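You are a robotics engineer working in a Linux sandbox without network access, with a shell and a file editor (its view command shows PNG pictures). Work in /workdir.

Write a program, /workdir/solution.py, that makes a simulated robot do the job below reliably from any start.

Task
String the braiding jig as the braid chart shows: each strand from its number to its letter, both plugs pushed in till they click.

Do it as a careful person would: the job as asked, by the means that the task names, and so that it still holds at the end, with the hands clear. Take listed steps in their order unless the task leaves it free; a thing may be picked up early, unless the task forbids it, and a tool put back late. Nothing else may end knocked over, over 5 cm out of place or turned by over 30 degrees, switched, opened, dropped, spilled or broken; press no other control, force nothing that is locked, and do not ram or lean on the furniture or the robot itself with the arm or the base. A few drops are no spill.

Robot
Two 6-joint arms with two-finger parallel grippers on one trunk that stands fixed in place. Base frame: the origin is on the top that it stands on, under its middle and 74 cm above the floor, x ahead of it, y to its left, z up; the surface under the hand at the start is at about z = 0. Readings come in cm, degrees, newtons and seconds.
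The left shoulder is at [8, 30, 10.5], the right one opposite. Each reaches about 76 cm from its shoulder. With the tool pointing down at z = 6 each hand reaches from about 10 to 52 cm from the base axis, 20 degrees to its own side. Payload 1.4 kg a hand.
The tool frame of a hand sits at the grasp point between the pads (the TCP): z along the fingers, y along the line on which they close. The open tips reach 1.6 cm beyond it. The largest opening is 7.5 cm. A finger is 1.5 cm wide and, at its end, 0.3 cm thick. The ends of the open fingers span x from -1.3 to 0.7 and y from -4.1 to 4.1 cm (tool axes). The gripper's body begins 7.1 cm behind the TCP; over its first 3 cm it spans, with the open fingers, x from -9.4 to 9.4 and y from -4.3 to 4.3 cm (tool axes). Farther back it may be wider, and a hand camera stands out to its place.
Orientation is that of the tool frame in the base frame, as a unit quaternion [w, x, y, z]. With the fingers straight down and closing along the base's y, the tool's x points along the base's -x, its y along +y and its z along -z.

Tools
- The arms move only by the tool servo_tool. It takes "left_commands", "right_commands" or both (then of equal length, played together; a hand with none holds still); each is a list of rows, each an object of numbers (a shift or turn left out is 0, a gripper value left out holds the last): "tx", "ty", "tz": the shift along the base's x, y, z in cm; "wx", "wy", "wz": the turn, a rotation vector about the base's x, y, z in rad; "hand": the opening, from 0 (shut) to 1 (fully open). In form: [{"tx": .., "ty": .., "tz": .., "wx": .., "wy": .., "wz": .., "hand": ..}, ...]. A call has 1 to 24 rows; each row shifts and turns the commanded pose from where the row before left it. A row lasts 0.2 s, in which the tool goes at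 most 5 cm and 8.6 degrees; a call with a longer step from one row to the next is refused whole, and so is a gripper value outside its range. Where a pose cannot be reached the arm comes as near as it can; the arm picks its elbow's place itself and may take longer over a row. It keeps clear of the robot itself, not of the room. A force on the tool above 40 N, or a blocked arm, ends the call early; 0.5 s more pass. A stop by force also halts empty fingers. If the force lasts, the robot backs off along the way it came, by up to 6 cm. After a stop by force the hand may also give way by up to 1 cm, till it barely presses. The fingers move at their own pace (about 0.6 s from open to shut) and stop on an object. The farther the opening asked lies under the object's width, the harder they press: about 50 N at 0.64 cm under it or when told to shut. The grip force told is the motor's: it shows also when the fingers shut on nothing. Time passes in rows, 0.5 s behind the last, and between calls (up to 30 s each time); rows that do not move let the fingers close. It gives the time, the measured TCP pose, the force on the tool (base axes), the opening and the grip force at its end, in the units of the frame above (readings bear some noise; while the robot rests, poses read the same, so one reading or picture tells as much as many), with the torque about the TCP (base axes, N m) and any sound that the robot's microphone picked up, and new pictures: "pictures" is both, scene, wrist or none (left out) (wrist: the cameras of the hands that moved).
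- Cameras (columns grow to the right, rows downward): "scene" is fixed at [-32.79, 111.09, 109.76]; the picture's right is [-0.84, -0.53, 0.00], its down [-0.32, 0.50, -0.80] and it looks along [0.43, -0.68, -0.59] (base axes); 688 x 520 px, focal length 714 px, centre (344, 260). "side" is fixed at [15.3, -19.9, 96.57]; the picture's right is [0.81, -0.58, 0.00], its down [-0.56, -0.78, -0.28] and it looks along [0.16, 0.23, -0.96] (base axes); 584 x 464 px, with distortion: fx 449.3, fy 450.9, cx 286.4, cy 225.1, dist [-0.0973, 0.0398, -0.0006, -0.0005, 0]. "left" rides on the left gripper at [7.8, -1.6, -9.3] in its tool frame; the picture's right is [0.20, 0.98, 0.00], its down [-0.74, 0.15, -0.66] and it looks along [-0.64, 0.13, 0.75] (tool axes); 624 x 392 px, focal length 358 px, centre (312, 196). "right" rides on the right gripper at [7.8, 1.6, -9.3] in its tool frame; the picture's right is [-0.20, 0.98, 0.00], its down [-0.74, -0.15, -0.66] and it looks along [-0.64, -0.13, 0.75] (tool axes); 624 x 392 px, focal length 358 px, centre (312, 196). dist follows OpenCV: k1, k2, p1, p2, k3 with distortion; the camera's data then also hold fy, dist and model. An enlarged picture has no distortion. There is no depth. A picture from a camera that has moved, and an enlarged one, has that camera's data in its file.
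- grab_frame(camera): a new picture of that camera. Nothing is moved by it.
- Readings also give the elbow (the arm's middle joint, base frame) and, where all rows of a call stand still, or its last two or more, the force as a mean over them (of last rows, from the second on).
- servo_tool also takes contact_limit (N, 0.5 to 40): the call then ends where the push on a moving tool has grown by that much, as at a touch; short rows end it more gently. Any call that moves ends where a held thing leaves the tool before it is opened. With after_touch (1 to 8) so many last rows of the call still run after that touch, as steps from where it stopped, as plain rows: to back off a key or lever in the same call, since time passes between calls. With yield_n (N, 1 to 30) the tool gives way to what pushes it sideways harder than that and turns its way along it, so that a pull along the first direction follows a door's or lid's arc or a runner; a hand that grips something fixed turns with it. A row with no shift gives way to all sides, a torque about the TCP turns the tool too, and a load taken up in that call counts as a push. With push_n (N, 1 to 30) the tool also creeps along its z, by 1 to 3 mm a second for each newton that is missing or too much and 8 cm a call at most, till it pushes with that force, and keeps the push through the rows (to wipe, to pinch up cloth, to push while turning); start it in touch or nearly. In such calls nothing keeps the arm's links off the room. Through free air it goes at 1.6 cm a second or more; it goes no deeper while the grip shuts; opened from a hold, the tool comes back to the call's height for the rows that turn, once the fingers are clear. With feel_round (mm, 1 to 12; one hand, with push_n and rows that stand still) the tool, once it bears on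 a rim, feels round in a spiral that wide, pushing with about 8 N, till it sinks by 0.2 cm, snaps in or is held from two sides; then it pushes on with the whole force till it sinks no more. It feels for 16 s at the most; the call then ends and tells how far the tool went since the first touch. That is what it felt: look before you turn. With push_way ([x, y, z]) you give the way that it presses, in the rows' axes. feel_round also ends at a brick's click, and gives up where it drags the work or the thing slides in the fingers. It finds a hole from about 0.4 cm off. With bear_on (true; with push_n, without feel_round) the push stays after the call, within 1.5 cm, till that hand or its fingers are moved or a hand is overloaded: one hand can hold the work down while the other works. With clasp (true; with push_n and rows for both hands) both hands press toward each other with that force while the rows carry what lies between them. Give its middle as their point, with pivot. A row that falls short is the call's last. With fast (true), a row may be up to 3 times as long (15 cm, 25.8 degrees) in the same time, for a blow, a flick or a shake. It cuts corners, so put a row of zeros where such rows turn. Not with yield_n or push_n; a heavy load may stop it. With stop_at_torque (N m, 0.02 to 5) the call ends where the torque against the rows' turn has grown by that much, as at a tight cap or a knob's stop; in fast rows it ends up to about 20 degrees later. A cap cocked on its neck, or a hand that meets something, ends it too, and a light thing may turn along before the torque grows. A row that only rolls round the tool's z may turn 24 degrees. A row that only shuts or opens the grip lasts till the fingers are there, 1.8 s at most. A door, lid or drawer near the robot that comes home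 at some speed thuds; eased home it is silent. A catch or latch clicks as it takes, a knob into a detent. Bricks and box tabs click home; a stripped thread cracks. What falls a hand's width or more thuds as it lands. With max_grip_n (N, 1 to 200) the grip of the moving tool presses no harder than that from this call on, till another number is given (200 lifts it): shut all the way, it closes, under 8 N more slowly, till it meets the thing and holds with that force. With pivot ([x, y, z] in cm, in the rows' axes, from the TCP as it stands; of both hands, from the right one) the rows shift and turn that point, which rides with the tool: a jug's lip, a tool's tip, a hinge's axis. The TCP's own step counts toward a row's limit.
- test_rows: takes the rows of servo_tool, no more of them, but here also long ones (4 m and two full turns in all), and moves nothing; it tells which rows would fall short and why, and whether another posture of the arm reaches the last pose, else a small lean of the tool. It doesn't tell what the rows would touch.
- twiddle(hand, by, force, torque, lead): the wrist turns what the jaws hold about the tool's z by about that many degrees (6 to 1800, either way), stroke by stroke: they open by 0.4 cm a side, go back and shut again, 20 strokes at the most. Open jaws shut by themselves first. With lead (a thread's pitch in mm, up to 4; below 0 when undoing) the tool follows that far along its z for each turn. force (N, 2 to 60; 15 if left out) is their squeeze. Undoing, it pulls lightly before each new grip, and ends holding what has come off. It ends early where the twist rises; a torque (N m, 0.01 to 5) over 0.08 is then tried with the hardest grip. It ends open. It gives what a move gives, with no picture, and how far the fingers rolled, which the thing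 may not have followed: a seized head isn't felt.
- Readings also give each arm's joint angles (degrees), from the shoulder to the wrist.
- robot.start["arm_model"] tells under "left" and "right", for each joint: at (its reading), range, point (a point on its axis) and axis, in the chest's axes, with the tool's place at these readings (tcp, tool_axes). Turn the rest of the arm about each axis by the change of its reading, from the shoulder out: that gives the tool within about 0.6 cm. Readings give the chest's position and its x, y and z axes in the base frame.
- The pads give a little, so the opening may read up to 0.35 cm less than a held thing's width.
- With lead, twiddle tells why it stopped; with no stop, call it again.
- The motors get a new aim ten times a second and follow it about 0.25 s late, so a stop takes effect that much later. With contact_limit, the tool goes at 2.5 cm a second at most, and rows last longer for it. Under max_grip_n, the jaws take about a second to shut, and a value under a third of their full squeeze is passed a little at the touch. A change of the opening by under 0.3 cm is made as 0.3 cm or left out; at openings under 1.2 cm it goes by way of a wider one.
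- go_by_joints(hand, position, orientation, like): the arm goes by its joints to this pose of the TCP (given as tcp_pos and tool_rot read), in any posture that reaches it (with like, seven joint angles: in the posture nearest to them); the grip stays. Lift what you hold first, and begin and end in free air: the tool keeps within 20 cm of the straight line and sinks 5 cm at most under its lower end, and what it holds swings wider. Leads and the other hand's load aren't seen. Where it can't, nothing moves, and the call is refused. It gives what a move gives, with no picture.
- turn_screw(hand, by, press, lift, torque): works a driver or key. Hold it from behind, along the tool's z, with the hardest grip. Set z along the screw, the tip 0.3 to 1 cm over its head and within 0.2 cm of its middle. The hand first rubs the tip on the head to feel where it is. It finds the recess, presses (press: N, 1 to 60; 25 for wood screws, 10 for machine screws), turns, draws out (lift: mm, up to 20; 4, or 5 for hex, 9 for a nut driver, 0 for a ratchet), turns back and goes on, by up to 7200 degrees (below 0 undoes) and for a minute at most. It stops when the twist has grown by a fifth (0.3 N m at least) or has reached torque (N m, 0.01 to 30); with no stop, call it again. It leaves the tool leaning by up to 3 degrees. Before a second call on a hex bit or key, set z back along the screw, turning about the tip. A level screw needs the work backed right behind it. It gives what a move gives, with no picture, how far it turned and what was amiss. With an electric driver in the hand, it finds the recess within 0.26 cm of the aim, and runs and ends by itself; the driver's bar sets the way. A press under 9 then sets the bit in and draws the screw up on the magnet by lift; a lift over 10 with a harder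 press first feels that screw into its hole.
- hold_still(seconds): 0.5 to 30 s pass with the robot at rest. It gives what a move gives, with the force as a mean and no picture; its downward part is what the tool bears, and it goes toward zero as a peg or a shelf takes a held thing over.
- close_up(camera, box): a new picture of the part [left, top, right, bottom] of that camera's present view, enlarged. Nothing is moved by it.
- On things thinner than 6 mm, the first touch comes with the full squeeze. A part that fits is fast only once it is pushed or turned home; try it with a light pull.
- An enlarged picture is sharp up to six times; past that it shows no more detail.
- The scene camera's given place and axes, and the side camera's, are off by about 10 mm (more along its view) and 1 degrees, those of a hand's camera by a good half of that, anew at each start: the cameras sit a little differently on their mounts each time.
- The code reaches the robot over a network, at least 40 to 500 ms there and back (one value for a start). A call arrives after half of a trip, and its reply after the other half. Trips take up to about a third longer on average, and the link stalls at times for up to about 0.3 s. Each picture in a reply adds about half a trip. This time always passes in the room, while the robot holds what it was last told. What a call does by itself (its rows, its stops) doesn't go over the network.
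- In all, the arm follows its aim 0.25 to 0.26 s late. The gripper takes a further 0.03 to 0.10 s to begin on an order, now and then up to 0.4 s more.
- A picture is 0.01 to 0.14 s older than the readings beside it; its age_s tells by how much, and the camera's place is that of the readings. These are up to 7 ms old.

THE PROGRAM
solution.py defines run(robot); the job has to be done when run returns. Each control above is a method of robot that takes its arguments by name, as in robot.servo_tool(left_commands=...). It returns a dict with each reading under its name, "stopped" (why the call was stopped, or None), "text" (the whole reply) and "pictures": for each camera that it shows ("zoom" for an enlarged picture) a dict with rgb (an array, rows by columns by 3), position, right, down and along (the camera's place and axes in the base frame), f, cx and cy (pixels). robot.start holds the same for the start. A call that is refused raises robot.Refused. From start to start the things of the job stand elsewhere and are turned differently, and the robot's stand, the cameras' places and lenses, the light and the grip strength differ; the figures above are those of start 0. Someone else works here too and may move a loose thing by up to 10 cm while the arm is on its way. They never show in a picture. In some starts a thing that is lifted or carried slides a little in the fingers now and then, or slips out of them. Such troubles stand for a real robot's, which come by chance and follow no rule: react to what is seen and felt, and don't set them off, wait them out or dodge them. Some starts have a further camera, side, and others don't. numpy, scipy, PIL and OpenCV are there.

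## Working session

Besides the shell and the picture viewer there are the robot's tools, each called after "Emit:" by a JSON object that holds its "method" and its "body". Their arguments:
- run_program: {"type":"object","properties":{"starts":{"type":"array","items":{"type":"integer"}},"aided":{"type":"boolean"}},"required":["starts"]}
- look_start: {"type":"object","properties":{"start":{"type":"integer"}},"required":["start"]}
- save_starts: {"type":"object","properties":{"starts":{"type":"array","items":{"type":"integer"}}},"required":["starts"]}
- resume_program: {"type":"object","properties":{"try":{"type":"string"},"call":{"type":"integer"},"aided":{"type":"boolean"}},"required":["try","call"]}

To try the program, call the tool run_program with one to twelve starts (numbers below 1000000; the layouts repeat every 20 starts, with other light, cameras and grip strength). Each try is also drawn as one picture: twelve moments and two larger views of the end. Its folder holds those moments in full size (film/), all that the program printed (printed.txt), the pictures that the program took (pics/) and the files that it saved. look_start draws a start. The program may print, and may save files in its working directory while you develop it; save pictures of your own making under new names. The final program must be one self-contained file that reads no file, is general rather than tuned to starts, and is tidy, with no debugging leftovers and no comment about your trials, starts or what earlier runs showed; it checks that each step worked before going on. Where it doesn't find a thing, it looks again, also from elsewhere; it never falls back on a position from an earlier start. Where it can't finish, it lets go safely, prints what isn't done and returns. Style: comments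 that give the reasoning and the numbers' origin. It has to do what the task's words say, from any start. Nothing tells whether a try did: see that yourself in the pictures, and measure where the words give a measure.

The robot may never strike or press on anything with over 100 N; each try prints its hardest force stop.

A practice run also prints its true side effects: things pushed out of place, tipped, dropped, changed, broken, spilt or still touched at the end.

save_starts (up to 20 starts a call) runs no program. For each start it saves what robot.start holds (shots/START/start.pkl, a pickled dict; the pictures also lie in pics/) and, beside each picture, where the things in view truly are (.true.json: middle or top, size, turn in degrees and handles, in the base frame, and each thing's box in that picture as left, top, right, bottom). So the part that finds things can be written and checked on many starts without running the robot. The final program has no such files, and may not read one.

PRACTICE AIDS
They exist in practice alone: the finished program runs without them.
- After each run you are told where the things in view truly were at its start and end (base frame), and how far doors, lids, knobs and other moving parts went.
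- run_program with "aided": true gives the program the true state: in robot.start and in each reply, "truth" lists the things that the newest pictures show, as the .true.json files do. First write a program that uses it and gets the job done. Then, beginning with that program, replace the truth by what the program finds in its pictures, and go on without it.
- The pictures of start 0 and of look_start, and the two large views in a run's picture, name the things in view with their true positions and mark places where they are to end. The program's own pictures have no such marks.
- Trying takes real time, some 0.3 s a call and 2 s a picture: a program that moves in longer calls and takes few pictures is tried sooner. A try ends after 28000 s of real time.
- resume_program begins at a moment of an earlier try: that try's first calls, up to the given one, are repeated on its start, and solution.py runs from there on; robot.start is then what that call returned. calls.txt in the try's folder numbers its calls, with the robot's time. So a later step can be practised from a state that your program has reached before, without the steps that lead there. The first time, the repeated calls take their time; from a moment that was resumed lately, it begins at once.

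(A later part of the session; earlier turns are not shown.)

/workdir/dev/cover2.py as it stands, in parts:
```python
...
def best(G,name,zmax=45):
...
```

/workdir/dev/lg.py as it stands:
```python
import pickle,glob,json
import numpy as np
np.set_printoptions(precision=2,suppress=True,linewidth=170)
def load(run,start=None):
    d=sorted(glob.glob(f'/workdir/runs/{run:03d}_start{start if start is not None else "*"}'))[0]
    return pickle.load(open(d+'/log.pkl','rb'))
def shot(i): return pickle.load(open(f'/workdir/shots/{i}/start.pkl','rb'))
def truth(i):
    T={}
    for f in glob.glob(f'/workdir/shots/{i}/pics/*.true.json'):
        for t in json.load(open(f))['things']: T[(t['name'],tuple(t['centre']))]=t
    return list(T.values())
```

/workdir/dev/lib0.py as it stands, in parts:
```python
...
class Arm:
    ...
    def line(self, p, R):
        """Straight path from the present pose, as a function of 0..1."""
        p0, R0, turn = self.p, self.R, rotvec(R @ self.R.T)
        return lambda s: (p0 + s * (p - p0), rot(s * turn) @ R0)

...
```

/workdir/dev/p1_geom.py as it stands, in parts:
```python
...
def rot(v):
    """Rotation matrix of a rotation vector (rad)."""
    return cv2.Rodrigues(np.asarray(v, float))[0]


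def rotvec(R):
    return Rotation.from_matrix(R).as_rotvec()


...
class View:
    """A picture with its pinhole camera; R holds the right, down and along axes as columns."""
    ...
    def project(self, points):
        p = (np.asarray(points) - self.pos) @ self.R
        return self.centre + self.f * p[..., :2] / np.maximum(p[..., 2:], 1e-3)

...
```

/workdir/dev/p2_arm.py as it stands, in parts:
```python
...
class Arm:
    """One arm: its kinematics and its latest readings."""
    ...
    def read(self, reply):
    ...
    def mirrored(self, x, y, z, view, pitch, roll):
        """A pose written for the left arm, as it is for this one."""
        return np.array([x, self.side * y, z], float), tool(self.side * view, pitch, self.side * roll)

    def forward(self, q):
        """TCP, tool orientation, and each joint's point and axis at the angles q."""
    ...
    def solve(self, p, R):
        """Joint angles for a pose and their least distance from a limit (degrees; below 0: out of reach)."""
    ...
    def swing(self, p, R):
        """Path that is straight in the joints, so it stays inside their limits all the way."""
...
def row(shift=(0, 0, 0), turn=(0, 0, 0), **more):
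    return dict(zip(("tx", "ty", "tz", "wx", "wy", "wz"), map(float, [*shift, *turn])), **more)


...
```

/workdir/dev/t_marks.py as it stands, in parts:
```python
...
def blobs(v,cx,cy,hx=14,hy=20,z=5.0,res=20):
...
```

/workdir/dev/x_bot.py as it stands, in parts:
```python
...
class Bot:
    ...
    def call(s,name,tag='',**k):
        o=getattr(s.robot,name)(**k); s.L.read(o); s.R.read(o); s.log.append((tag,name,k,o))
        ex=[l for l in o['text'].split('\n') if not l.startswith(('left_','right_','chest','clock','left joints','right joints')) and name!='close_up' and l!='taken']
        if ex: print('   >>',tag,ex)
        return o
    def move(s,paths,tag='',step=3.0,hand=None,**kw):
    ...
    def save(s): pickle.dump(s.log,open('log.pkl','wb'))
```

View /workdir/tmp/m.png

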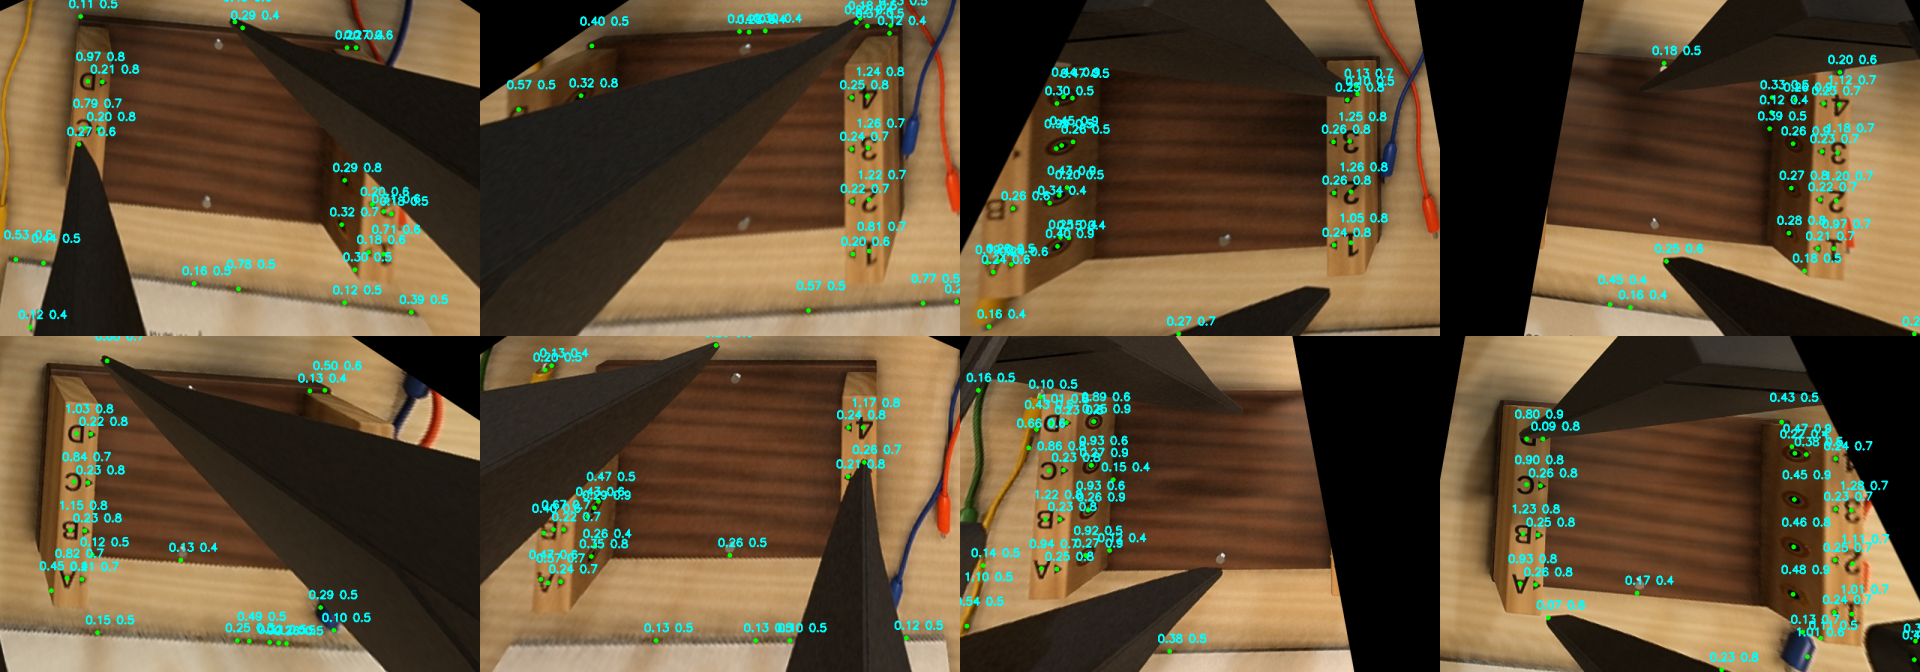

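```bash
cd /workdir/dev; cat > e4.py <<'E'
def run(robot):
    b=Bot(robot)
    def one(a,tag,pose,**k):
        return b.move({a:a.swing(*a.mirrored(*pose))},tag,**k)
    def zoom(a,pts,tag,half):
        v=View(b.call('grab_frame',tag+'0',camera=a.name)['pictures'][a.name]); c=v.project(pts)
        b.call('close_up',tag,camera=a.name,box=[int(c[0]-half),int(c[1]-half*.628),int(c[0]+half),int(c[1]+half*.628)])
    for a in (b.L,b.R):
        for pose in [(33,12,13,-90,-10,15),(33,9,10,-90,0,15),(35,8,12,-100,-10,25),(31,8,12,-75,-10,5),(33,12,12,-90,15,10),(30,9,14,-60,-10,10)]:
            one(a,'own',pose,hand=0.2,pictures='wrist')
        for pose in [(33,3,9,-90,0,10),(33,0,8,-90,5,10),(31,0,12,-90,-10,12)]:
            one(a,'opp',pose,hand=1.0,pictures='wrist')
            zoom(a,[33,-a.side*11,4],'oppz',130)
        zoom(a,[33,-a.side*11,4],'oppzz',55)
        one(a,'park',(28,26,14,-45,10,0))
    b.move({a:a.swing(*a.mirrored(26,16,12,-90,10,10)) for a in (b.L,b.R)},'ready',hand=0.16)
    def test(l,r):
        rows={}
        for a,pose in ((b.L,l),(b.R,r)):
            p,R=a.mirrored(*pose); rows[a.name+'_commands']=[row(p-a.p,rotvec(R@a.R.T))]
        o=robot.test_rows(**rows); d=np.linalg.norm(b.L.mirrored(*l)[0]-b.R.mirrored(*r)[0])
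        print(l,r,'d %.1f'%d,'m %.0f %.0f'%(b.L.solve(*b.L.mirrored(*l))[1],b.R.solve(*b.R.mirrored(*r))[1]),o['text'][:150].replace('\n',' ').replace('would fall short: row 1 (row 1:',''))
    for y in (12,11,10,9,8):
        test((18,y,1.7,-90,0,0),(18,y,1.7,-90,0,0))
    for y in (11,10,9,8,7):
        test((38,y,5,-90,0,15),(38,y,5,-90,0,15))
    for y in (10,8,6,4):
        test((38,y,5,-90,0,15),(38,y,9,-90,25,15))
    for y in (10,8,6,4):
        test((38,6,5,-90,0,15),(29,y,9,-90,25,15))
    for y in (10,8,6,4):
        test((28,6,5,-90,0,15),(28,y,9,-90,25,15))
    for y in (10,8,6):
        test((28,6,5,-90,0,15),(28,y,9,-90,40,15))
    b.save()
E
cat p1_geom.py p2_arm.py x_bot.py e4.py > ../solution.py; python3 -c "
from lib0 import *
from lg import *
a=Arm(shot(11),'right')
for pose in [(33,12,13,-90,-10,15),(33,9,10,-90,0,15),(35,8,12,-100,-10,25),(31,8,12,-75,-10,5),(33,12,12,-90,15,10),(30,9,14,-60,-10,10),(33,3,9,-90,0,10),(33,0,8,-90,5,10),(31,0,12,-90,-10,12),(28,26,14,-45,10,0),(26,16,12,-90,10,10)]:
    q,m=a.solve(*a.mirrored(*pose));print(pose,round(m),a.forward(q)[2][2])
"
```

```text
(33, 12, 13, -90, -10, 15) 16 [ 11.75 -23.67  36.09]
(33, 9, 10, -90, 0, 15) 29 [ 11.13 -24.25  36.29]
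(35, 8, 12, -100, -10, 25) 30 [ 11.15 -23.22  36.1 ]
(31, 8, 12, -75, -10, 5) 2 [ 15.57 -19.01  33.73]
(33, 12, 12, -90, 15, 10) 31 [  8.09 -28.43  36.9 ]
(30, 9, 14, -60, -10, 10) -2 [ 15.34 -19.42  33.97]
(33, 3, 9, -90, 0, 10) 21 [ 14.29 -19.2   34.22]
(33, 0, 8, -90, 5, 10) 26 [ 14.46 -18.42  33.85]
(31, 0, 12, -90, -10, 12) 1 [ 15.33 -14.04  31.14]
(28, 26, 14, -45, 10, 0) 16 [  3.37 -30.56  36.49]
(26, 16, 12, -90, 10, 10) 26 [  3.   -32.71  36.21]
```

Emit:
{"method": "run_program", "body": {"starts": [11]}}

```text
start 11: the program ran to its end; ended at 50 s after 62 calls; force stops 0; side effects: none; picture: runs/005_start11/film.png
truly, at the start (base frame, cm): orange strand middle [23.5, 19.0, 0.4]; orange cord plug middle [11.0, 17.3, 0.7], turned -85.0 degrees; orange cord plug middle [36.0, 19.6, 0.7], turned -85.0 degrees; green strand middle [20.3, -13.1, 0.4]; green cord plug middle [8.0, -10.3, 0.7], turned -100.0 degrees; green cord plug middle [32.8, -14.7, 0.7], turned -100.0 degrees; blue strand middle [31.9, 27.5, 0.4]; blue cord plug middle [19.4, 27.1, 0.7], turned -91.0 degrees; blue cord plug middle [44.5, 26.7, 0.7], turned -91.0 degrees; yellow strand middle [30.8, -19.5, 0.4]; yellow cord plug middle [18.3, -21.4, 0.7], turned -79.0 degrees; yellow cord plug middle [43.0, -16.6, 0.7], turned -79.0 degrees; round bead middle [32.5, 43.5, 0.9], turned -73.0 degrees; hex bead middle [39.5, 50.5, 0.8], turned -39.0 degrees; braid chart middle [58.8, 2.2, 13.3], turned -89.0 degrees; bead leaflet middle [58.9, 61.5, 13.3], turned -90.0 degrees
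truly, at the end (base frame, cm): orange strand middle [23.5, 19.0, 0.4]; orange cord plug middle [11.0, 17.3, 0.7], turned -85.0 degrees; orange cord plug middle [36.0, 19.6, 0.7], turned -85.0 degrees; green strand middle [20.3, -13.1, 0.4]; green cord plug middle [8.0, -10.3, 0.7], turned -100.0 degrees; green cord plug middle [32.8, -14.7, 0.7], turned -100.0 degrees; blue strand middle [31.9, 27.5, 0.4]; blue cord plug middle [19.4, 27.1, 0.7], turned -91.0 degrees; blue cord plug middle [44.5, 26.7, 0.7], turned -91.0 degrees; yellow strand middle [30.8, -19.5, 0.4]; yellow cord plug middle [18.3, -21.4, 0.7], turned -79.0 degrees; yellow cord plug middle [43.0, -16.6, 0.7], turned -79.0 degrees; hex bead middle [25.5, 43.5, 0.8], turned -5.0 degrees; round bead middle [32.5, 43.5, 0.9], turned -73.0 degrees; braid chart middle [58.8, 2.2, 13.3], turned -89.0 degrees; round bead middle [25.5, 50.5, 0.9], turned 29.0 degrees
 and 5.0 degrees; another posture of the arm reaches the la
(38, 10, 5, -90, 0, 15) (38, 10, 9, -90, 25, 15) d 20.4 m 39 48 every row is in reach
(38, 8, 5, -90, 0, 15) (38, 8, 9, -90, 25, 15) d 16.5 m 37 49 left hand  the arm would meet the other arm; short by 0.8 cm and 1.0 degrees; another posture of the arm reaches the la
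(38, 6, 5, -90, 0, 15) (38, 6, 9, -90, 25, 15) d 12.6 m 36 49 left hand  the arm would meet the other arm; short by 3.4 cm and 2.0 degrees; another posture of the arm reaches the la
(38, 4, 5, -90, 0, 15) (38, 4, 9, -90, 25, 15) d 8.9 m 34 49 left hand  the arm would meet the other arm; short by 5.8 cm and 4.0 degrees; another posture of the arm reaches the la
(38, 6, 5, -90, 0, 15) (29, 10, 9, -90, 25, 15) d 18.8 m 36 50 every row is in reach
(38, 6, 5, -90, 0, 15) (29, 8, 9, -90, 25, 15) d 17.1 m 36 51 every row is in reach
(38, 6, 5, -90, 0, 15) (29, 6, 9, -90, 25, 15) d 15.5 m 36 51 right hand  the arm would meet the other arm; short by 0.8 cm and 1.0 degrees; another posture of the arm reaches the l
(38, 6, 5, -90, 0, 15) (29, 4, 9, -90, 25, 15) d 14.0 m 36 52 left hand  the arm would meet the other arm; short by 2.3 cm and 2.0 degrees; another posture of the arm reaches the la
(28, 6, 5, -90, 0, 15) (28, 10, 9, -90, 25, 15) d 16.5 m 38 48 left hand  the arm would meet the other arm; short by 1.5 cm and 2.0 degrees; another posture of the arm reaches the la
(28, 6, 5, -90, 0, 15) (28, 8, 9, -90, 25, 15) d 14.6 m 38 51 left hand  the arm would meet the other arm; short by 2.3 cm and 2.0 degrees; another posture of the arm reaches the la
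(28, 6, 5, -90, 0, 15) (28, 6, 9, -90, 25, 15) d 12.6 m 38 51 left hand  the arm would meet the other arm; short by 3.0 cm and 3.0 degrees; another posture of the arm reaches the la
(28, 6, 5, -90, 0, 15) (28, 4, 9, -90, 25, 15) d 10.8 m 38 52 left hand  the arm would meet the other arm; short by 5.1 cm and 5.0 degrees; another posture of the arm reaches the la
(28, 6, 5, -90, 0, 15) (28, 10, 9, -90, 40, 15) d 16.5 m 38 39 left hand  the arm would meet the other arm; short by 0.7 cm and 1.0 degrees; another posture of the arm reaches the la
(28, 6, 5, -90, 0, 15) (28, 8, 9, -90, 40, 15) d 14.6 m 38 41 left hand  the arm would meet the other arm; short by 1.7 cm and 2.0 degrees; another posture of the arm reaches the la
(28, 6, 5, -90, 0, 15) (28, 6, 9, -90, 40, 15) d 12.6 m 38 43 left hand  the arm would meet the other arm; short by 2.5 cm and 2.0 degrees; another posture of the arm reaches the la
```

```bash
cd /workdir/dev; cut -c1-210 ../runs/005*/printed.txt; python3 - <<'E'
from lg import *
import cv2
ims=[]
for t,n,k,o in load(5)[1:]:
    for c,p in o['pictures'].items():
        if t in('oppz','oppzz'):
            im=cv2.resize(p['rgb'],(437,274),interpolation=cv2.INTER_AREA);ims.append(im)
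cv2.imwrite('../tmp/m.png',np.vstack([np.hstack(ims[i:i+4]) for i in (0,4)])[...,::-1])
E
```

```text
   >> own ['left hand out of reach, approached as far as the arm can: row 6 (row 6: joint 4 at its end (1 is at the shoulder); short by 0.3 cm and 2.0 degrees)']
   >> own ['right hand out of reach, approached as far as the arm can: row 6 (row 6: joint 4 at its end (1 is at the shoulder); short by 0.4 cm and 2.0 degrees)']
(18, 12, 1.7, -90, 0, 0) (18, 12, 1.7, -90, 0, 0) d 24.0 m 38 38 left hand  the arm would meet the other arm; short by 3.6 cm and 4.0 degrees; another posture of the arm reaches the la
(18, 11, 1.7, -90, 0, 0) (18, 11, 1.7, -90, 0, 0) d 22.0 m 38 38 left hand  the arm would meet the other arm; short by 3.8 cm and 4.0 degrees; another posture of the arm reaches the la
(18, 10, 1.7, -90, 0, 0) (18, 10, 1.7, -90, 0, 0) d 20.0 m 38 38 every row is in reach
(18, 9, 1.7, -90, 0, 0) (18, 9, 1.7, -90, 0, 0) d 18.0 m 38 38 left hand  the arm would meet the other arm; short by 7.2 cm and 7.0 degrees; another posture of the arm reaches the la
(18, 8, 1.7, -90, 0, 0) (18, 8, 1.7, -90, 0, 0) d 16.0 m 37 37 left hand  the arm would meet the other arm; short by 7.0 cm and 7.0 degrees; another posture of the arm reaches the la
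(38, 11, 5, -90, 0, 15) (38, 11, 5, -90, 0, 15) d 22.0 m 40 40 left hand  the arm would meet the other arm; short by 3.2 cm and 3.0 degrees; another posture of the arm reaches the la
(38, 10, 5, -90, 0, 15) (38, 10, 5, -90, 0, 15) d 20.0 m 39 39 left hand  the arm would meet the other arm; short by 3.0 cm and 2.0 degrees; another posture of the arm reaches the la
(38, 9, 5, -90, 0, 15) (38, 9, 5, -90, 0, 15) d 18.0 m 38 38 left hand  the arm would meet the other arm; short by 5.0 cm and 4.0 degrees; another posture of the arm reaches the la
(38, 8, 5, -90, 0, 15) (38, 8, 5, -90, 0, 15) d 16.0 m 37 38 left hand  the arm would meet the other arm; short by 6.1 cm and 5.0 degrees; another posture of the arm reaches the la
(38, 7, 5, -90, 0, 15) (38, 7, 5, -90, 0, 15) d 14.0 m 37 37 left hand  the arm would meet the other arm; short by 7.3 cm and 5.0 degrees; another posture of the arm reaches the la
(38, 10, 5, -90, 0, 15) (38, 10, 9, -90, 25, 15) d 20.4 m 39 48 every row is in reach
(38, 8, 5, -90, 0, 15) (38, 8, 9, -90, 25, 15) d 16.5 m 37 49 left hand  the arm would meet the other arm; short by 0.8 cm and 1.0 degrees; another posture of the arm reaches the la
(38, 6, 5, -90, 0, 15) (38, 6, 9, -90, 25, 15) d 12.6 m 36 49 left hand  the arm would meet the other arm; short by 3.4 cm and 2.0 degrees; another posture of the arm reaches the la
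(38, 4, 5, -90, 0, 15) (38, 4, 9, -90, 25, 15) d 8.9 m 34 49 left hand  the arm would meet the other arm; short by 5.8 cm and 4.0 degrees; another posture of the arm reaches the la
(38, 6, 5, -90, 0, 15) (29, 10, 9, -90, 25, 15) d 18.8 m 36 50 every row is in reach
(38, 6, 5, -90, 0, 15) (29, 8, 9, -90, 25, 15) d 17.1 m 36 51 every row is in reach
(38, 6, 5, -90, 0, 15) (29, 6, 9, -90, 25, 15) d 15.5 m 36 51 right hand  the arm would meet the other arm; short by 0.8 cm and 1.0 degrees; another posture of the arm reaches the l
(38, 6, 5, -90, 0, 15) (29, 4, 9, -90, 25, 15) d 14.0 m 36 52 left hand  the arm would meet the other arm; short by 2.3 cm and 2.0 degrees; another posture of the arm reaches the la
(28, 6, 5, -90, 0, 15) (28, 10, 9, -90, 25, 15) d 16.5 m 38 48 left hand  the arm would meet the other arm; short by 1.5 cm and 2.0 degrees; another posture of the arm reaches the la
(28, 6, 5, -90, 0, 15) (28, 8, 9, -90, 25, 15) d 14.6 m 38 51 left hand  the arm would meet the other arm; short by 2.3 cm and 2.0 degrees; another posture of the arm reaches the la
(28, 6, 5, -90, 0, 15) (28, 6, 9, -90, 25, 15) d 12.6 m 38 51 left hand  the arm would meet the other arm; short by 3.0 cm and 3.0 degrees; another posture of the arm reaches the la
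(28, 6, 5, -90, 0, 15) (28, 4, 9, -90, 25, 15) d 10.8 m 38 52 left hand  the arm would meet the other arm; short by 5.1 cm and 5.0 degrees; another posture of the arm reaches the la
(28, 6, 5, -90, 0, 15) (28, 10, 9, -90, 40, 15) d 16.5 m 38 39 left hand  the arm would meet the other arm; short by 0.7 cm and 1.0 degrees; another posture of the arm reaches the la
(28, 6, 5, -90, 0, 15) (28, 8, 9, -90, 40, 15) d 14.6 m 38 41 left hand  the arm would meet the other arm; short by 1.7 cm and 2.0 degrees; another posture of the arm reaches the la
(28, 6, 5, -90, 0, 15) (28, 6, 9, -90, 40, 15) d 12.6 m 38 43 left hand  the arm would meet the other arm; short by 2.5 cm and 2.0 degrees; another posture of the arm reaches the la
```

View /workdir/tmp/m.png

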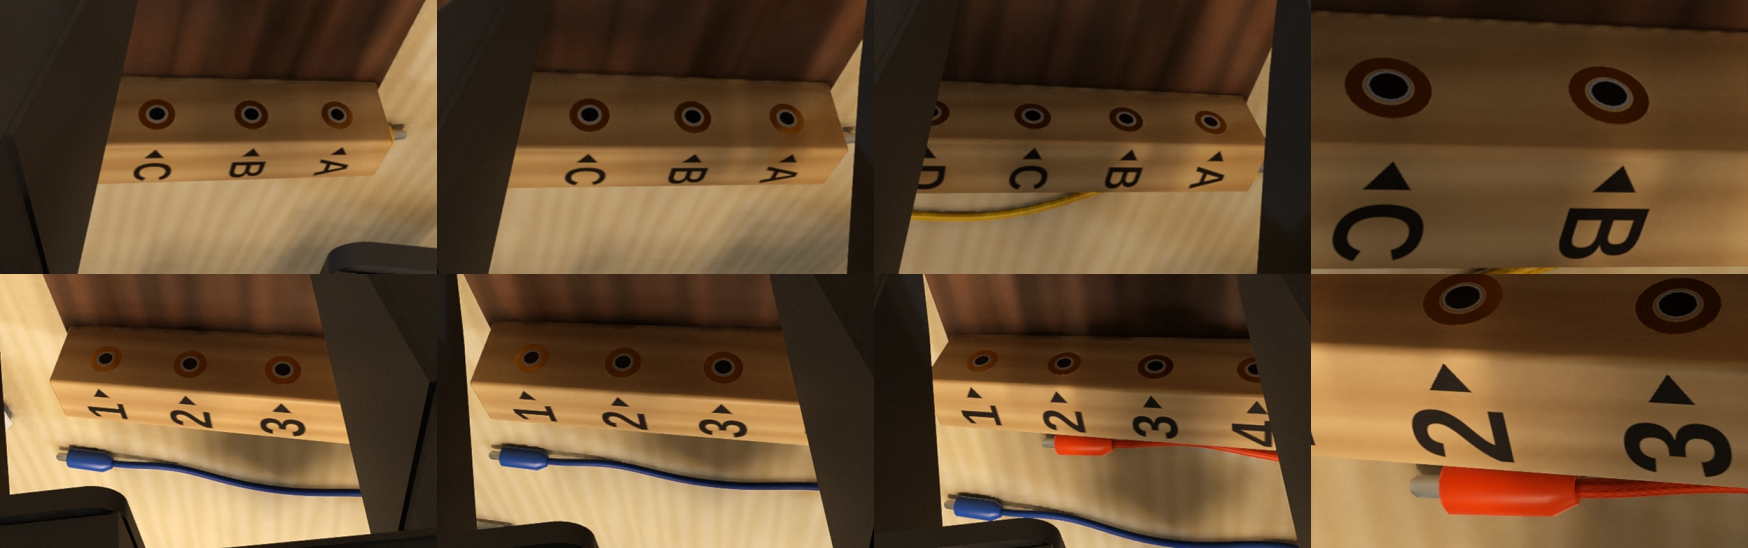

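```bash
cd /workdir/dev; cat > t_ba.py <<'E'
from t_marks import *
import itertools
XS=np.array([1.5,.5,-.5,-1.5])*4.0
def match(B,side):
    C=np.array([b[0][0]+1j*b[0][1] for b in B]);A=np.array([b[1] for b in B]);top=np.array([b[4] for b in B])
    tri=(A>.1)&(A<.42)&(top>.55);gl=(A>.5)&(A<1.7)&(top>.5)
    M=np.r_[XS+0j,XS+1j*side*1.3];best=(0,)
    for i,j in itertools.permutations(np.flatnonzero(tri),2):
        for a,b in itertools.combinations(range(4),2):
            k=(C[i]-C[j])/(M[a]-M[b])
            if not(.75<abs(k)<1.3 and abs(np.angle(k))<.3): continue
            D=np.abs((C[i]+k*(M-M[a]))[:,None]-C); D[:4,~tri]=9;D[4:,~gl]=9
            ok=D.min(1)<np.r_[[.3]*4,[.45]*4]; sc=ok.sum()-D.min(1)[ok].sum()*.5
            if sc>best[0]: best=(sc,ok,D.argmin(1),k)
    return best
obs=[]
for run,st,cx,cy in [(5,11,33,0),(4,11,33,0),(4,13,38,-5),(4,3,38,5),(4,5,38,5),(4,8,38,-5),(4,12,28,0)]:
    for t,n,k,o in load(run,st)[1:]:
        for c,p in o['pictures'].items():
            if t not in('own','opp','oppz','rail','rail2','rail3','rail4'): continue
            v=View(p)
            for side in (1,-1):
                im,d,B,P=blobs(v,cx,cy+side*11,12,7,res=20)
                if len(B)<4: continue
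                m=match(B,side)
                if m[0]<5: continue
                ok=m[1]; pts=np.array([B[i][0] for i in m[2]]); idx=np.arange(8)
                if ok[:4].sum()<4 or ok.sum()<8:
                    # identity by rough place
                    near=np.abs(pts[:4][ok[:4],0][:,None]-(cx+XS)).argmin(1)-np.arange(4)[ok[:4]]
                    if len(set(near))>1 or np.abs(pts[:4][ok[:4],0][:,None]-(cx+XS)).min(1).max()>1.5: continue
                    idx=idx+near[0]; ok=ok&(idx//4==np.arange(8)//4)
                so={}
                if (v.pos[1]-(cy+side*11))*side<-8 and t=='oppz':
                    g=v.rgb.max(2); n_,lab,stt,cen=cv2.connectedComponentsWithStats((cv2.GaussianBlur(g,(0,0),.7)<35).astype(np.uint8))
                    for i in range(4):
                        if ok[i]:
                            u=v.project(pts[i]+[0,-side*.6,-1.6]);dd=np.linalg.norm(cen-u,axis=1)+99*(stt[:,4]<120)+99*(stt[:,4]>900)
                            if dd.min()<18: so[idx[i]]=cen[dd.argmin()]
                obs.append((v,side,idx[ok],v.project(pts[ok]),so,np.array([cx,cy+side*11,5.]),(run,st,t,c)))
print(len(obs),[sum(o[1]==s for o in obs) for s in(1,-1)],sum(len(o[4]) for o in obs))
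def model(x,side):
    g=x[:8].reshape(4,2) if side==1 else x[8:16].reshape(4,2)
    return np.r_[np.c_[XS,0*XS,0*XS],np.c_[XS+g[:,0],side*(1.3+g[:,1]),0*XS]]
def res(x,split=False):
    r=[]
    for i,(v,side,idx,uv,so,c,_) in enumerate(obs):
        q=x[18+6*i:24+6*i];R=rot(q[3:]);M=model(x,side)[idx];w=min(1,500/v.f)
        e=[w*(v.project(M@R.T+c+q[:3])-uv).ravel()]
        for k,u in so.items(): e.append(w*(v.project(R@[XS[k],-side*(.6+x[16]),-1.6+x[17]]+c+q[:3])-u))
        r.append(np.r_[np.concatenate(e),q[:3]*.02,q[3:]*.5])
    return r if split else np.concatenate(r)
s=least_squares(res,np.zeros(18+6*len(obs)),loss='soft_l1',f_scale=.3,max_nfev=40)
x=s.x
print(model(x,1)[4:,:2].round(3)-np.c_[XS,0*XS]);print(model(x,-1)[4:,:2].round(3)-np.c_[XS,0*XS]);print('socket in',.6+x[16],'down',-1.6+x[17])
for i,(o,r) in enumerate(zip(obs,res(x,True))):
    q=x[18+6*i:24+6*i]
    if o[6][0]==5 or len(o[2])==8: print(o[6],o[1],len(o[2]),len(o[4]),'rms %.2f'%np.sqrt(np.mean(r[:-6]**2)),q[:3],np.degrees(q[3:]).round(1))
E
time python3 t_ba.py
```

```text
54 [26, 28] 14
[[-0.04  1.38]
 [ 0.05  1.46]
 [ 0.04  1.4 ]
 [ 0.03  1.46]]
[[ 0.03 -1.26]
 [-0.04 -1.24]
 [-0.04 -1.2 ]
 [ 0.14 -1.3 ]]
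socket in 0.40128517449112944 down -1.6652975040752689
(5, 11, 'own', 'left') 1 8 0 rms 2.44 [ 0.1   0.91 -0.28] [-8.7  0.2 -2.3]
(5, 11, 'own', 'left') 1 6 0 rms 2.67 [ 0.24  0.7  -0.25] [-3.7  0.4 -2.3]
(5, 11, 'own', 'left') 1 6 0 rms 5.37 [ 0.2   0.62 -0.37] [-4.6  0.7 -0.7]
(5, 11, 'own', 'left') 1 6 0 rms 5.84 [ 0.04  0.65 -0.04] [1.6 2.8 1.7]
(5, 11, 'opp', 'left') -1 6 0 rms 2.07 [-0.35  0.08 -0.21] [  3.    4.8 -12. ]
(5, 11, 'oppz', 'zoom') -1 6 3 rms 1.23 [-0.53  0.06 -0.24] [ 2.2  2.8 -8. ]
(5, 11, 'opp', 'left') -1 6 0 rms 1.70 [-0.36 -0.   -0.09] [  2.3   3.9 -10.8]
(5, 11, 'oppz', 'zoom') -1 6 3 rms 1.17 [-0.49 -0.05 -0.12] [ 1.6  2.2 -7.6]
(5, 11, 'opp', 'left') -1 7 0 rms 1.90 [-0.28  0.02 -0.13] [ 3.   4.4 -7.9]
(5, 11, 'oppz', 'zoom') -1 8 4 rms 4.47 [-0.42 -0.07 -0.14] [ 2.   5.1 -4. ]
(5, 11, 'own', 'right') -1 8 0 rms 8.42 [-0.66 -0.85 -0.38] [12.1  7.1  4.1]
(5, 11, 'opp', 'right') 1 8 0 rms 4.08 [-0.32 -0.42 -0.54] [-22.3   4.9   6.2]
(5, 11, 'oppz', 'zoom') 1 8 4 rms 2.12 [-0.35 -0.65 -0.82] [-13.    7.    4.8]
(4, 11, 'rail4', 'right') 1 8 0 rms 3.68 [-0.59 -0.11 -0.49] [-22.6   5.3   3.5]
(4, 13, 'rail2', 'left') 1 8 0 rms 2.98 [-0.35  0.25 -0.05] [ 4.1 -6.7  4.5]
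(4, 13, 'rail3', 'left') -1 8 0 rms 9.86 [-0.35 -0.3   0.52] [-17.8  -1.7   2.3]
(4, 13, 'rail', 'right') 1 8 0 rms 1.35 [0.34 0.16 0.31] [ 2.  -0.9 -2.9]
(4, 13, 'rail4', 'right') 1 8 0 rms 6.57 [-0.48  0.45 -0.21] [-2.4  2.9  1. ]
(4, 3, 'rail', 'left') -1 8 0 rms 2.26 [-0.53 -0.31  0.16] [-0.7  1.8 -6.2]
(4, 3, 'rail3', 'left') -1 8 0 rms 6.28 [-0.62 -0.44  0.28] [ -3.4   5.5 -11. ]
(4, 3, 'rail4', 'left') -1 8 0 rms 6.28 [-0.62 -0.44  0.28] [ -3.4   5.5 -11. ]
(4, 3, 'rail2', 'right') 1 8 0 rms 6.58 [0.45 0.13 0.44] [  7.7 -13.2 -27.3]
(4, 3, 'rail2', 'right') -1 8 0 rms 0.99 [ 0.02 -0.47 -0.12] [-0.8 -1.1 -4.3]
(4, 3, 'rail3', 'right') 1 8 0 rms 3.47 [0.41 0.07 0.41] [  8.   -8.8 -15. ]
(4, 5, 'rail', 'left') -1 8 0 rms 11.73 [-0.2   0.36 -0.52] [18.4 -5.2 -8.4]
(4, 5, 'rail3', 'left') -1 8 0 rms 7.17 [-0.02  0.42 -0.56] [21.4 -3.1 -2.5]
(4, 5, 'rail4', 'left') -1 8 0 rms 7.15 [-0.03  0.42 -0.56] [21.4 -3.1 -2.5]
(4, 5, 'rail', 'right') -1 8 0 rms 0.94 [ 0.23 -0.24 -0.05] [-2.2  1.2  3.7]
(4, 5, 'rail2', 'right') -1 8 0 rms 2.17 [ 0.29 -0.07 -0.13] [-3.2  3.6  4.5]
(4, 8, 'rail', 'left') 1 8 0 rms 18.44 [-0.55  0.58 -0.53] [-16.9   2.1  -0.5]
(4, 8, 'rail', 'left') -1 8 0 rms 9.10 [ 0.49  0.33 -0.35] [15.1 -8.8 27.7]
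(4, 8, 'rail2', 'left') 1 8 0 rms 12.56 [-0.65  0.88 -0.61] [-19.3   5.6  -0.6]
(4, 8, 'rail2', 'left') -1 8 0 rms 5.06 [ 0.49  0.27 -0.43] [16.7 -4.2 26.7]
(4, 8, 'rail3', 'left') -1 8 0 rms 7.78 [ 0.39  0.32 -0.48] [19.3 -4.7 14.2]
(4, 8, 'rail4', 'left') -1 8 0 rms 7.67 [ 0.39  0.32 -0.48] [19.3 -4.6 14.2]
(4, 8, 'rail', 'right') 1 8 0 rms 9.13 [ 0.53 -0.46 -0.3 ] [-16.4 -13.3 -30.9]
(4, 12, 'rail4', 'right') 1 8 0 rms 1.33 [ 0.6  -0.17 -0.03] [-9.   0.7 -1.4]
real	0m49.835s
user	0m54.617s
sys	0m1.075s
```

```bash
cd /workdir/dev; python3 - <<'E'
s=open('t_ba.py').read()
i=s.index('def res(x')
s=s[:i]+'''
def one(x,q,o):
    v,side,idx,uv,so,c,_=o
    R=rot(q[3:]);M=model(x,side)[idx];w=min(1,500/v.f)
    e=[w*(v.project(M@R.T+c+q[:3])-uv).ravel()]
    for k,u in so.items(): e.append(w*(v.project(R@[XS[k],-side*(.6+x[16]),-1.6+x[17]]+c+q[:3])-u))
    return np.r_[np.concatenate(e),q[:3]*.02,q[3:]*.5]
x=np.zeros(18);Q=[np.zeros(6) for o in obs]
for it in range(6):
    H=np.zeros((18,18));g=np.zeros(18);rms=[]
    for i,o in enumerate(obs):
        Q[i]=least_squares(lambda q:one(x,q,o),Q[i],method='lm').x
        r=one(x,Q[i],o);rms.append(np.sqrt(np.mean(r[:-6]**2)))
        Jq=np.array([(one(x,Q[i]+1e-5*e,o)-r)/1e-5 for e in np.eye(6)]).T
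        Jx=np.array([(one(x+1e-5*e,Q[i],o)-r)/1e-5 for e in np.eye(18)]).T
        Jx=Jx-Jq@np.linalg.lstsq(Jq,Jx,rcond=None)[0]; w=1/(1+(rms[-1]/.3)**2)**2
        H+=w*Jx.T@Jx;g+=w*Jx.T@r
    x=x-np.linalg.solve(H+1e-3*np.eye(18),g)
print(np.median(rms))
np.set_printoptions(precision=3)
print((model(x,1)[4:,:2]-np.c_[XS,0*XS]).round(3).tolist());print((model(x,-1)[4:,:2]-np.c_[XS,0*XS]).round(3).tolist());print('socket in',.6+x[16],'down',-1.6+x[17])
for o,r,q in zip(obs,rms,Q):
    if o[6][0]==5 or len(o[2])==8 and o[6][2]=='rail': print(o[6],o[1],len(o[2]),len(o[4]),'rms %.2f'%r,q[:3].round(2),np.degrees(q[3:]).round(1))
'''
open('t_ba.py','w').write(s)
E
python3 t_ba.py
```

```text
54 [26, 28] 14
0.060205677868783
[[-0.087, 1.3], [-0.026, 1.321], [-0.002, 1.248], [-0.008, 1.233]]
[[-0.04, -1.262], [0.017, -1.219], [0.024, -1.173], [0.031, -1.222]]
socket in 0.7198422316420927 down -1.5125600335205724
(5, 11, 'own', 'left') 1 8 0 rms 0.03 [ 0.13  1.09 -0.49] [ 1.9 -0.3 -2.8]
(5, 11, 'own', 'left') 1 6 0 rms 0.02 [ 0.25  0.82 -0.41] [ 1.5 -0.4 -2.6]
(5, 11, 'own', 'left') 1 6 0 rms 0.05 [ 0.19  0.85 -0.62] [ 0.9 -0.8 -2.1]
(5, 11, 'own', 'left') 1 6 0 rms 0.05 [ 0.14  1.18 -0.52] [ 1.5 -0.1 -2.9]
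(5, 11, 'opp', 'left') -1 6 0 rms 0.08 [-0.63 -0.4  -0.53] [ 0.9  0.1 -3.7]
(5, 11, 'oppz', 'zoom') -1 6 3 rms 0.05 [-0.63 -0.47 -0.58] [ 0.6 -0.2 -3. ]
(5, 11, 'opp', 'left') -1 6 0 rms 0.21 [-0.55 -0.64 -0.47] [ 0.8 -0.5 -2.7]
(5, 11, 'oppz', 'zoom') -1 6 3 rms 0.03 [-0.54 -0.67 -0.49] [ 0.4 -0.5 -2.8]
(5, 11, 'opp', 'left') -1 7 0 rms 0.61 [-0.33 -1.02 -1.14] [-0.4 -3.7  1.2]
(5, 11, 'oppz', 'zoom') -1 8 4 rms 1.33 [-0.35 -1.13 -1.16] [-0.4 -4.4  1.5]
(5, 11, 'own', 'right') -1 8 0 rms 0.08 [-0.57 -1.11 -1.58] [-1.   3.3 -0.1]
(5, 11, 'opp', 'right') 1 8 0 rms 0.29 [-0.31  0.09 -1.75] [-0.8  2.1 -1.4]
(5, 11, 'oppz', 'zoom') 1 8 4 rms 0.53 [-0.26  0.15 -1.81] [-0.5  1.9 -1.6]
(4, 13, 'rail', 'right') 1 8 0 rms 0.06 [ 0.67  0.84 -0.08] [ 1.5 -1.3 -4.1]
(4, 3, 'rail', 'left') -1 8 0 rms 0.03 [-0.7  -0.76 -0.18] [-0.3 -3.1 -0.1]
(4, 5, 'rail', 'left') -1 8 0 rms 0.45 [-0.21  1.09 -1.64] [3.  0.5 0.5]
(4, 5, 'rail', 'right') -1 8 0 rms 0.58 [ 0.57  0.1  -0.7 ] [ 2.1 -2.4  2.2]
(4, 8, 'rail', 'left') 1 8 0 rms 0.06 [-0.37  1.92 -1.79] [-0.4  3.3  4.6]
(4, 8, 'rail', 'left') -1 8 0 rms 0.07 [ 1.48  0.69 -1.52] [-0.   3.5  4.3]
(4, 8, 'rail', 'right') 1 8 0 rms 0.04 [ 1.33 -1.66 -0.56] [-3.2  0.7 -2.8]
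```

```bash
cd /workdir/dev; cat > t_col.py <<'E'
from lg import *
from lib0 import *
ims=[]
for st in (11,12,5,8,3,13):
  for cam in('left','right'):
    H=np.zeros((200,200,3));N=np.zeros((200,200));meds=[]
    for t,n,k,o in load(4,st):
        if cam in o['pictures'] and t in('start','far','jig','all','rail'):
            rgb=cv2.GaussianBlur(o['pictures'][cam]['rgb'],(0,0),0.8).astype(float);ok=rgb.max(2)>45
            L=np.log(rgb+6);a=L[...,0]-L[...,1];b=L[...,1]-L[...,2]
            br=rgb[...,1]>np.percentile(rgb[...,1],60);meds.append((np.median(a[br]),np.median(b[br])))
            i=np.clip(((2.8-b[ok])*45).astype(int),0,199);j=np.clip(((a[ok]+2)*45).astype(int),0,199)
            np.add.at(N,(i,j),1);np.add.at(H,(i,j),rgb[ok])
    im=(H/np.maximum(N,1)[...,None]);im=im/np.maximum(im.max(2,keepdims=True),1)*np.clip(np.log(N+1)/5,0,1)[...,None]*255
    im=cv2.resize(im.astype(np.uint8),(300,300),interpolation=0)
    for v in(-1,0,1,2):
        cv2.line(im,(int((v+2)*67.5),0),(int((v+2)*67.5),300),(90,90,90));cv2.line(im,(0,int((2.8-v)*67.5)),(300,int((2.8-v)*67.5)),(90,90,90))
    cv2.putText(im,f'{st} {cam} {np.median(meds,0)}',(3,12),0,.45,(255,255,255));ims.append(im)
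cv2.imwrite('../tmp/m.png',np.vstack([np.hstack(ims[i:i+6]) for i in (0,6)])[...,::-1])
E
python3 t_col.py
```

```text
(no output)
```

View /workdir/tmp/m.png

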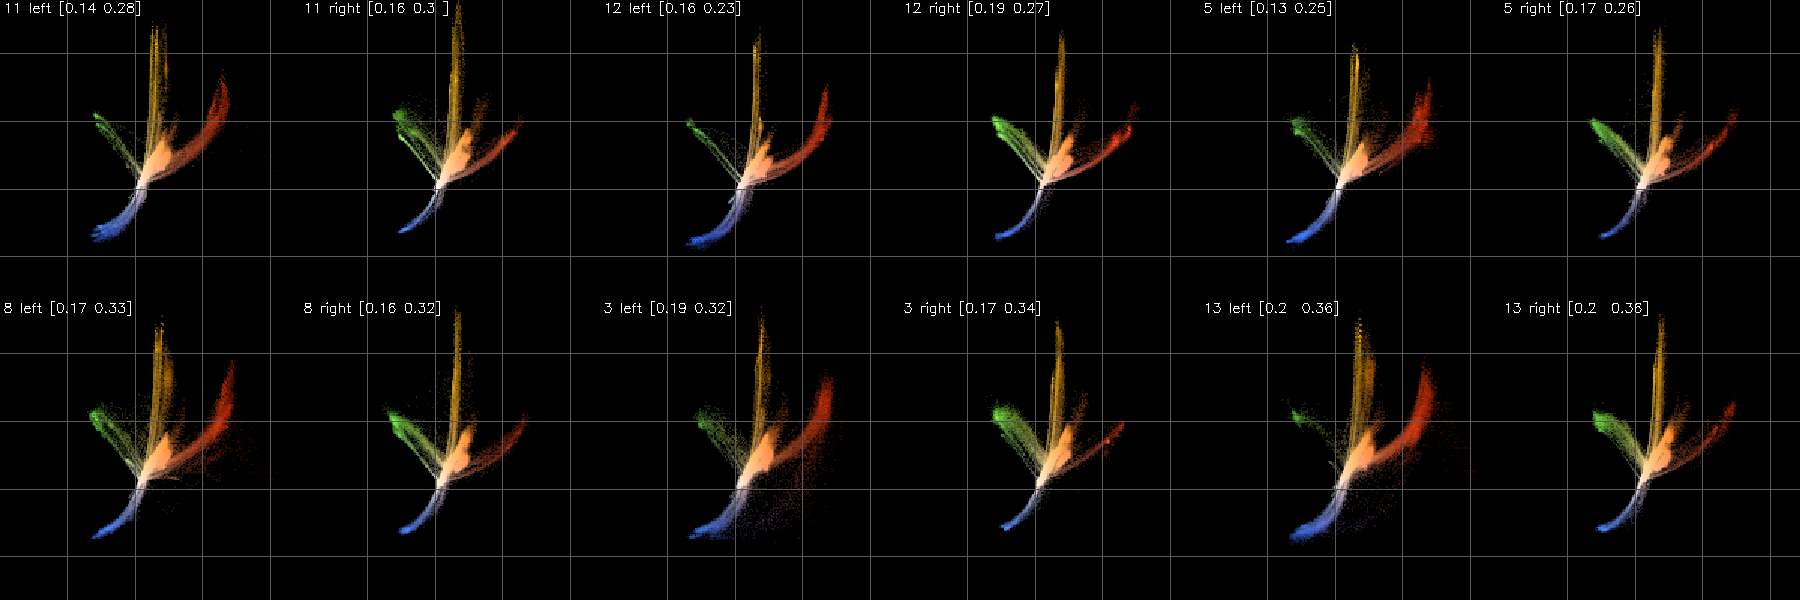

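```bash
cd /workdir/dev; python3 - <<'E'
from lg import *
off={0:(0,0),1:(0,-5),2:(0,5),3:(0,5),4:(-5,0),5:(0,5),6:(0,5),7:(0,-5),8:(0,-5),9:(0,-5),10:(0,-5),11:(-5,0),12:(-10,0),13:(0,-5),14:(0,-5),15:(-5,5),16:(0,-5),17:(-5,0),18:(-5,0),19:(-5,-5)}
def segd(p,a,b):
    t=np.clip((p-a)@(b-a)/((b-a)@(b-a)),0,1);return np.linalg.norm(p-a-t*(b-a))
for i in range(20):
    T=truth(i);xc,yc=38+off[i][0],off[i][1]
    P={}
    for t in T:
        if 'plug' in t['name']: P.setdefault(t['name'].split()[0],[]).append(np.array(t['centre'][:2]))
    s=f'{i:2d} '
    for c,v in P.items():
        v.sort(key=lambda p:p[0])
        for p in v:
            dj=np.linalg.norm(np.maximum(np.abs(p-[xc,yc])-[9.2,13.7],0))
            do=min(segd(p,*w) for k,w in P.items() if k!=c)
            db=np.linalg.norm(p-[6,30*np.sign(p[1])])
            near=p is v[0]
            f=('J%.1f'%dj if dj<3 else '')+('O%.1f'%do if do<3 else '')+('B%.0f'%db if db<15 else '')+('F%.0f'%db if db>46 else '')
            s+=(f' {c[:2]}:' if near else '/')+(f or '-')
    print(s)
E
```

```text
 0  or:-/F53 gr:J1.4O1.2/F48 bl:-/F50 ye:-/O1.4
 1  or:-/- gr:-/- bl:B13/- ye:-/-
 2  or:B11/- gr:-/- bl:B14/- ye:-/-
 3  or:B13/O2.4 gr:-/O2.9 bl:O0.6/- ye:-/F50
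 4  or:O2.9/- gr:-/F46 bl:-/- ye:-/-
 5  or:B14/- gr:-/- bl:-/- ye:-/J1.8
 6  or:B13/- gr:-/- bl:B12/- ye:-/F46
 7  or:-/J2.0 gr:-/- bl:-/- ye:B14/J0.5
 8  or:-/J1.7 gr:B11/- bl:-/- ye:B9/-
 9  or:-/- gr:-/F49 bl:-/- ye:B12/-
10  or:-/- gr:-/F56 bl:-/- ye:-/J2.9
11  or:B14/- gr:-/J1.0 bl:B14/- ye:-/-
12  or:B14/- gr:B11/- bl:-/J1.5O2.5 ye:B14/J2.8
13  or:-/- gr:-/- bl:-/J1.6O2.6 ye:-/-
14  or:B14/- gr:B11/- bl:O0.5/- ye:-/-
15  or:-/- gr:-/- bl:B13/J2.7 ye:J3.0/-
16  or:-/- gr:-/- bl:-/- ye:B11/-
17  or:-/- gr:B15/- bl:-/J2.3 ye:-/-
18  or:B14/- gr:B8/- bl:B14/- ye:-/-
19  or:-/- gr:-/- bl:-/- ye:B14/O1.2
```

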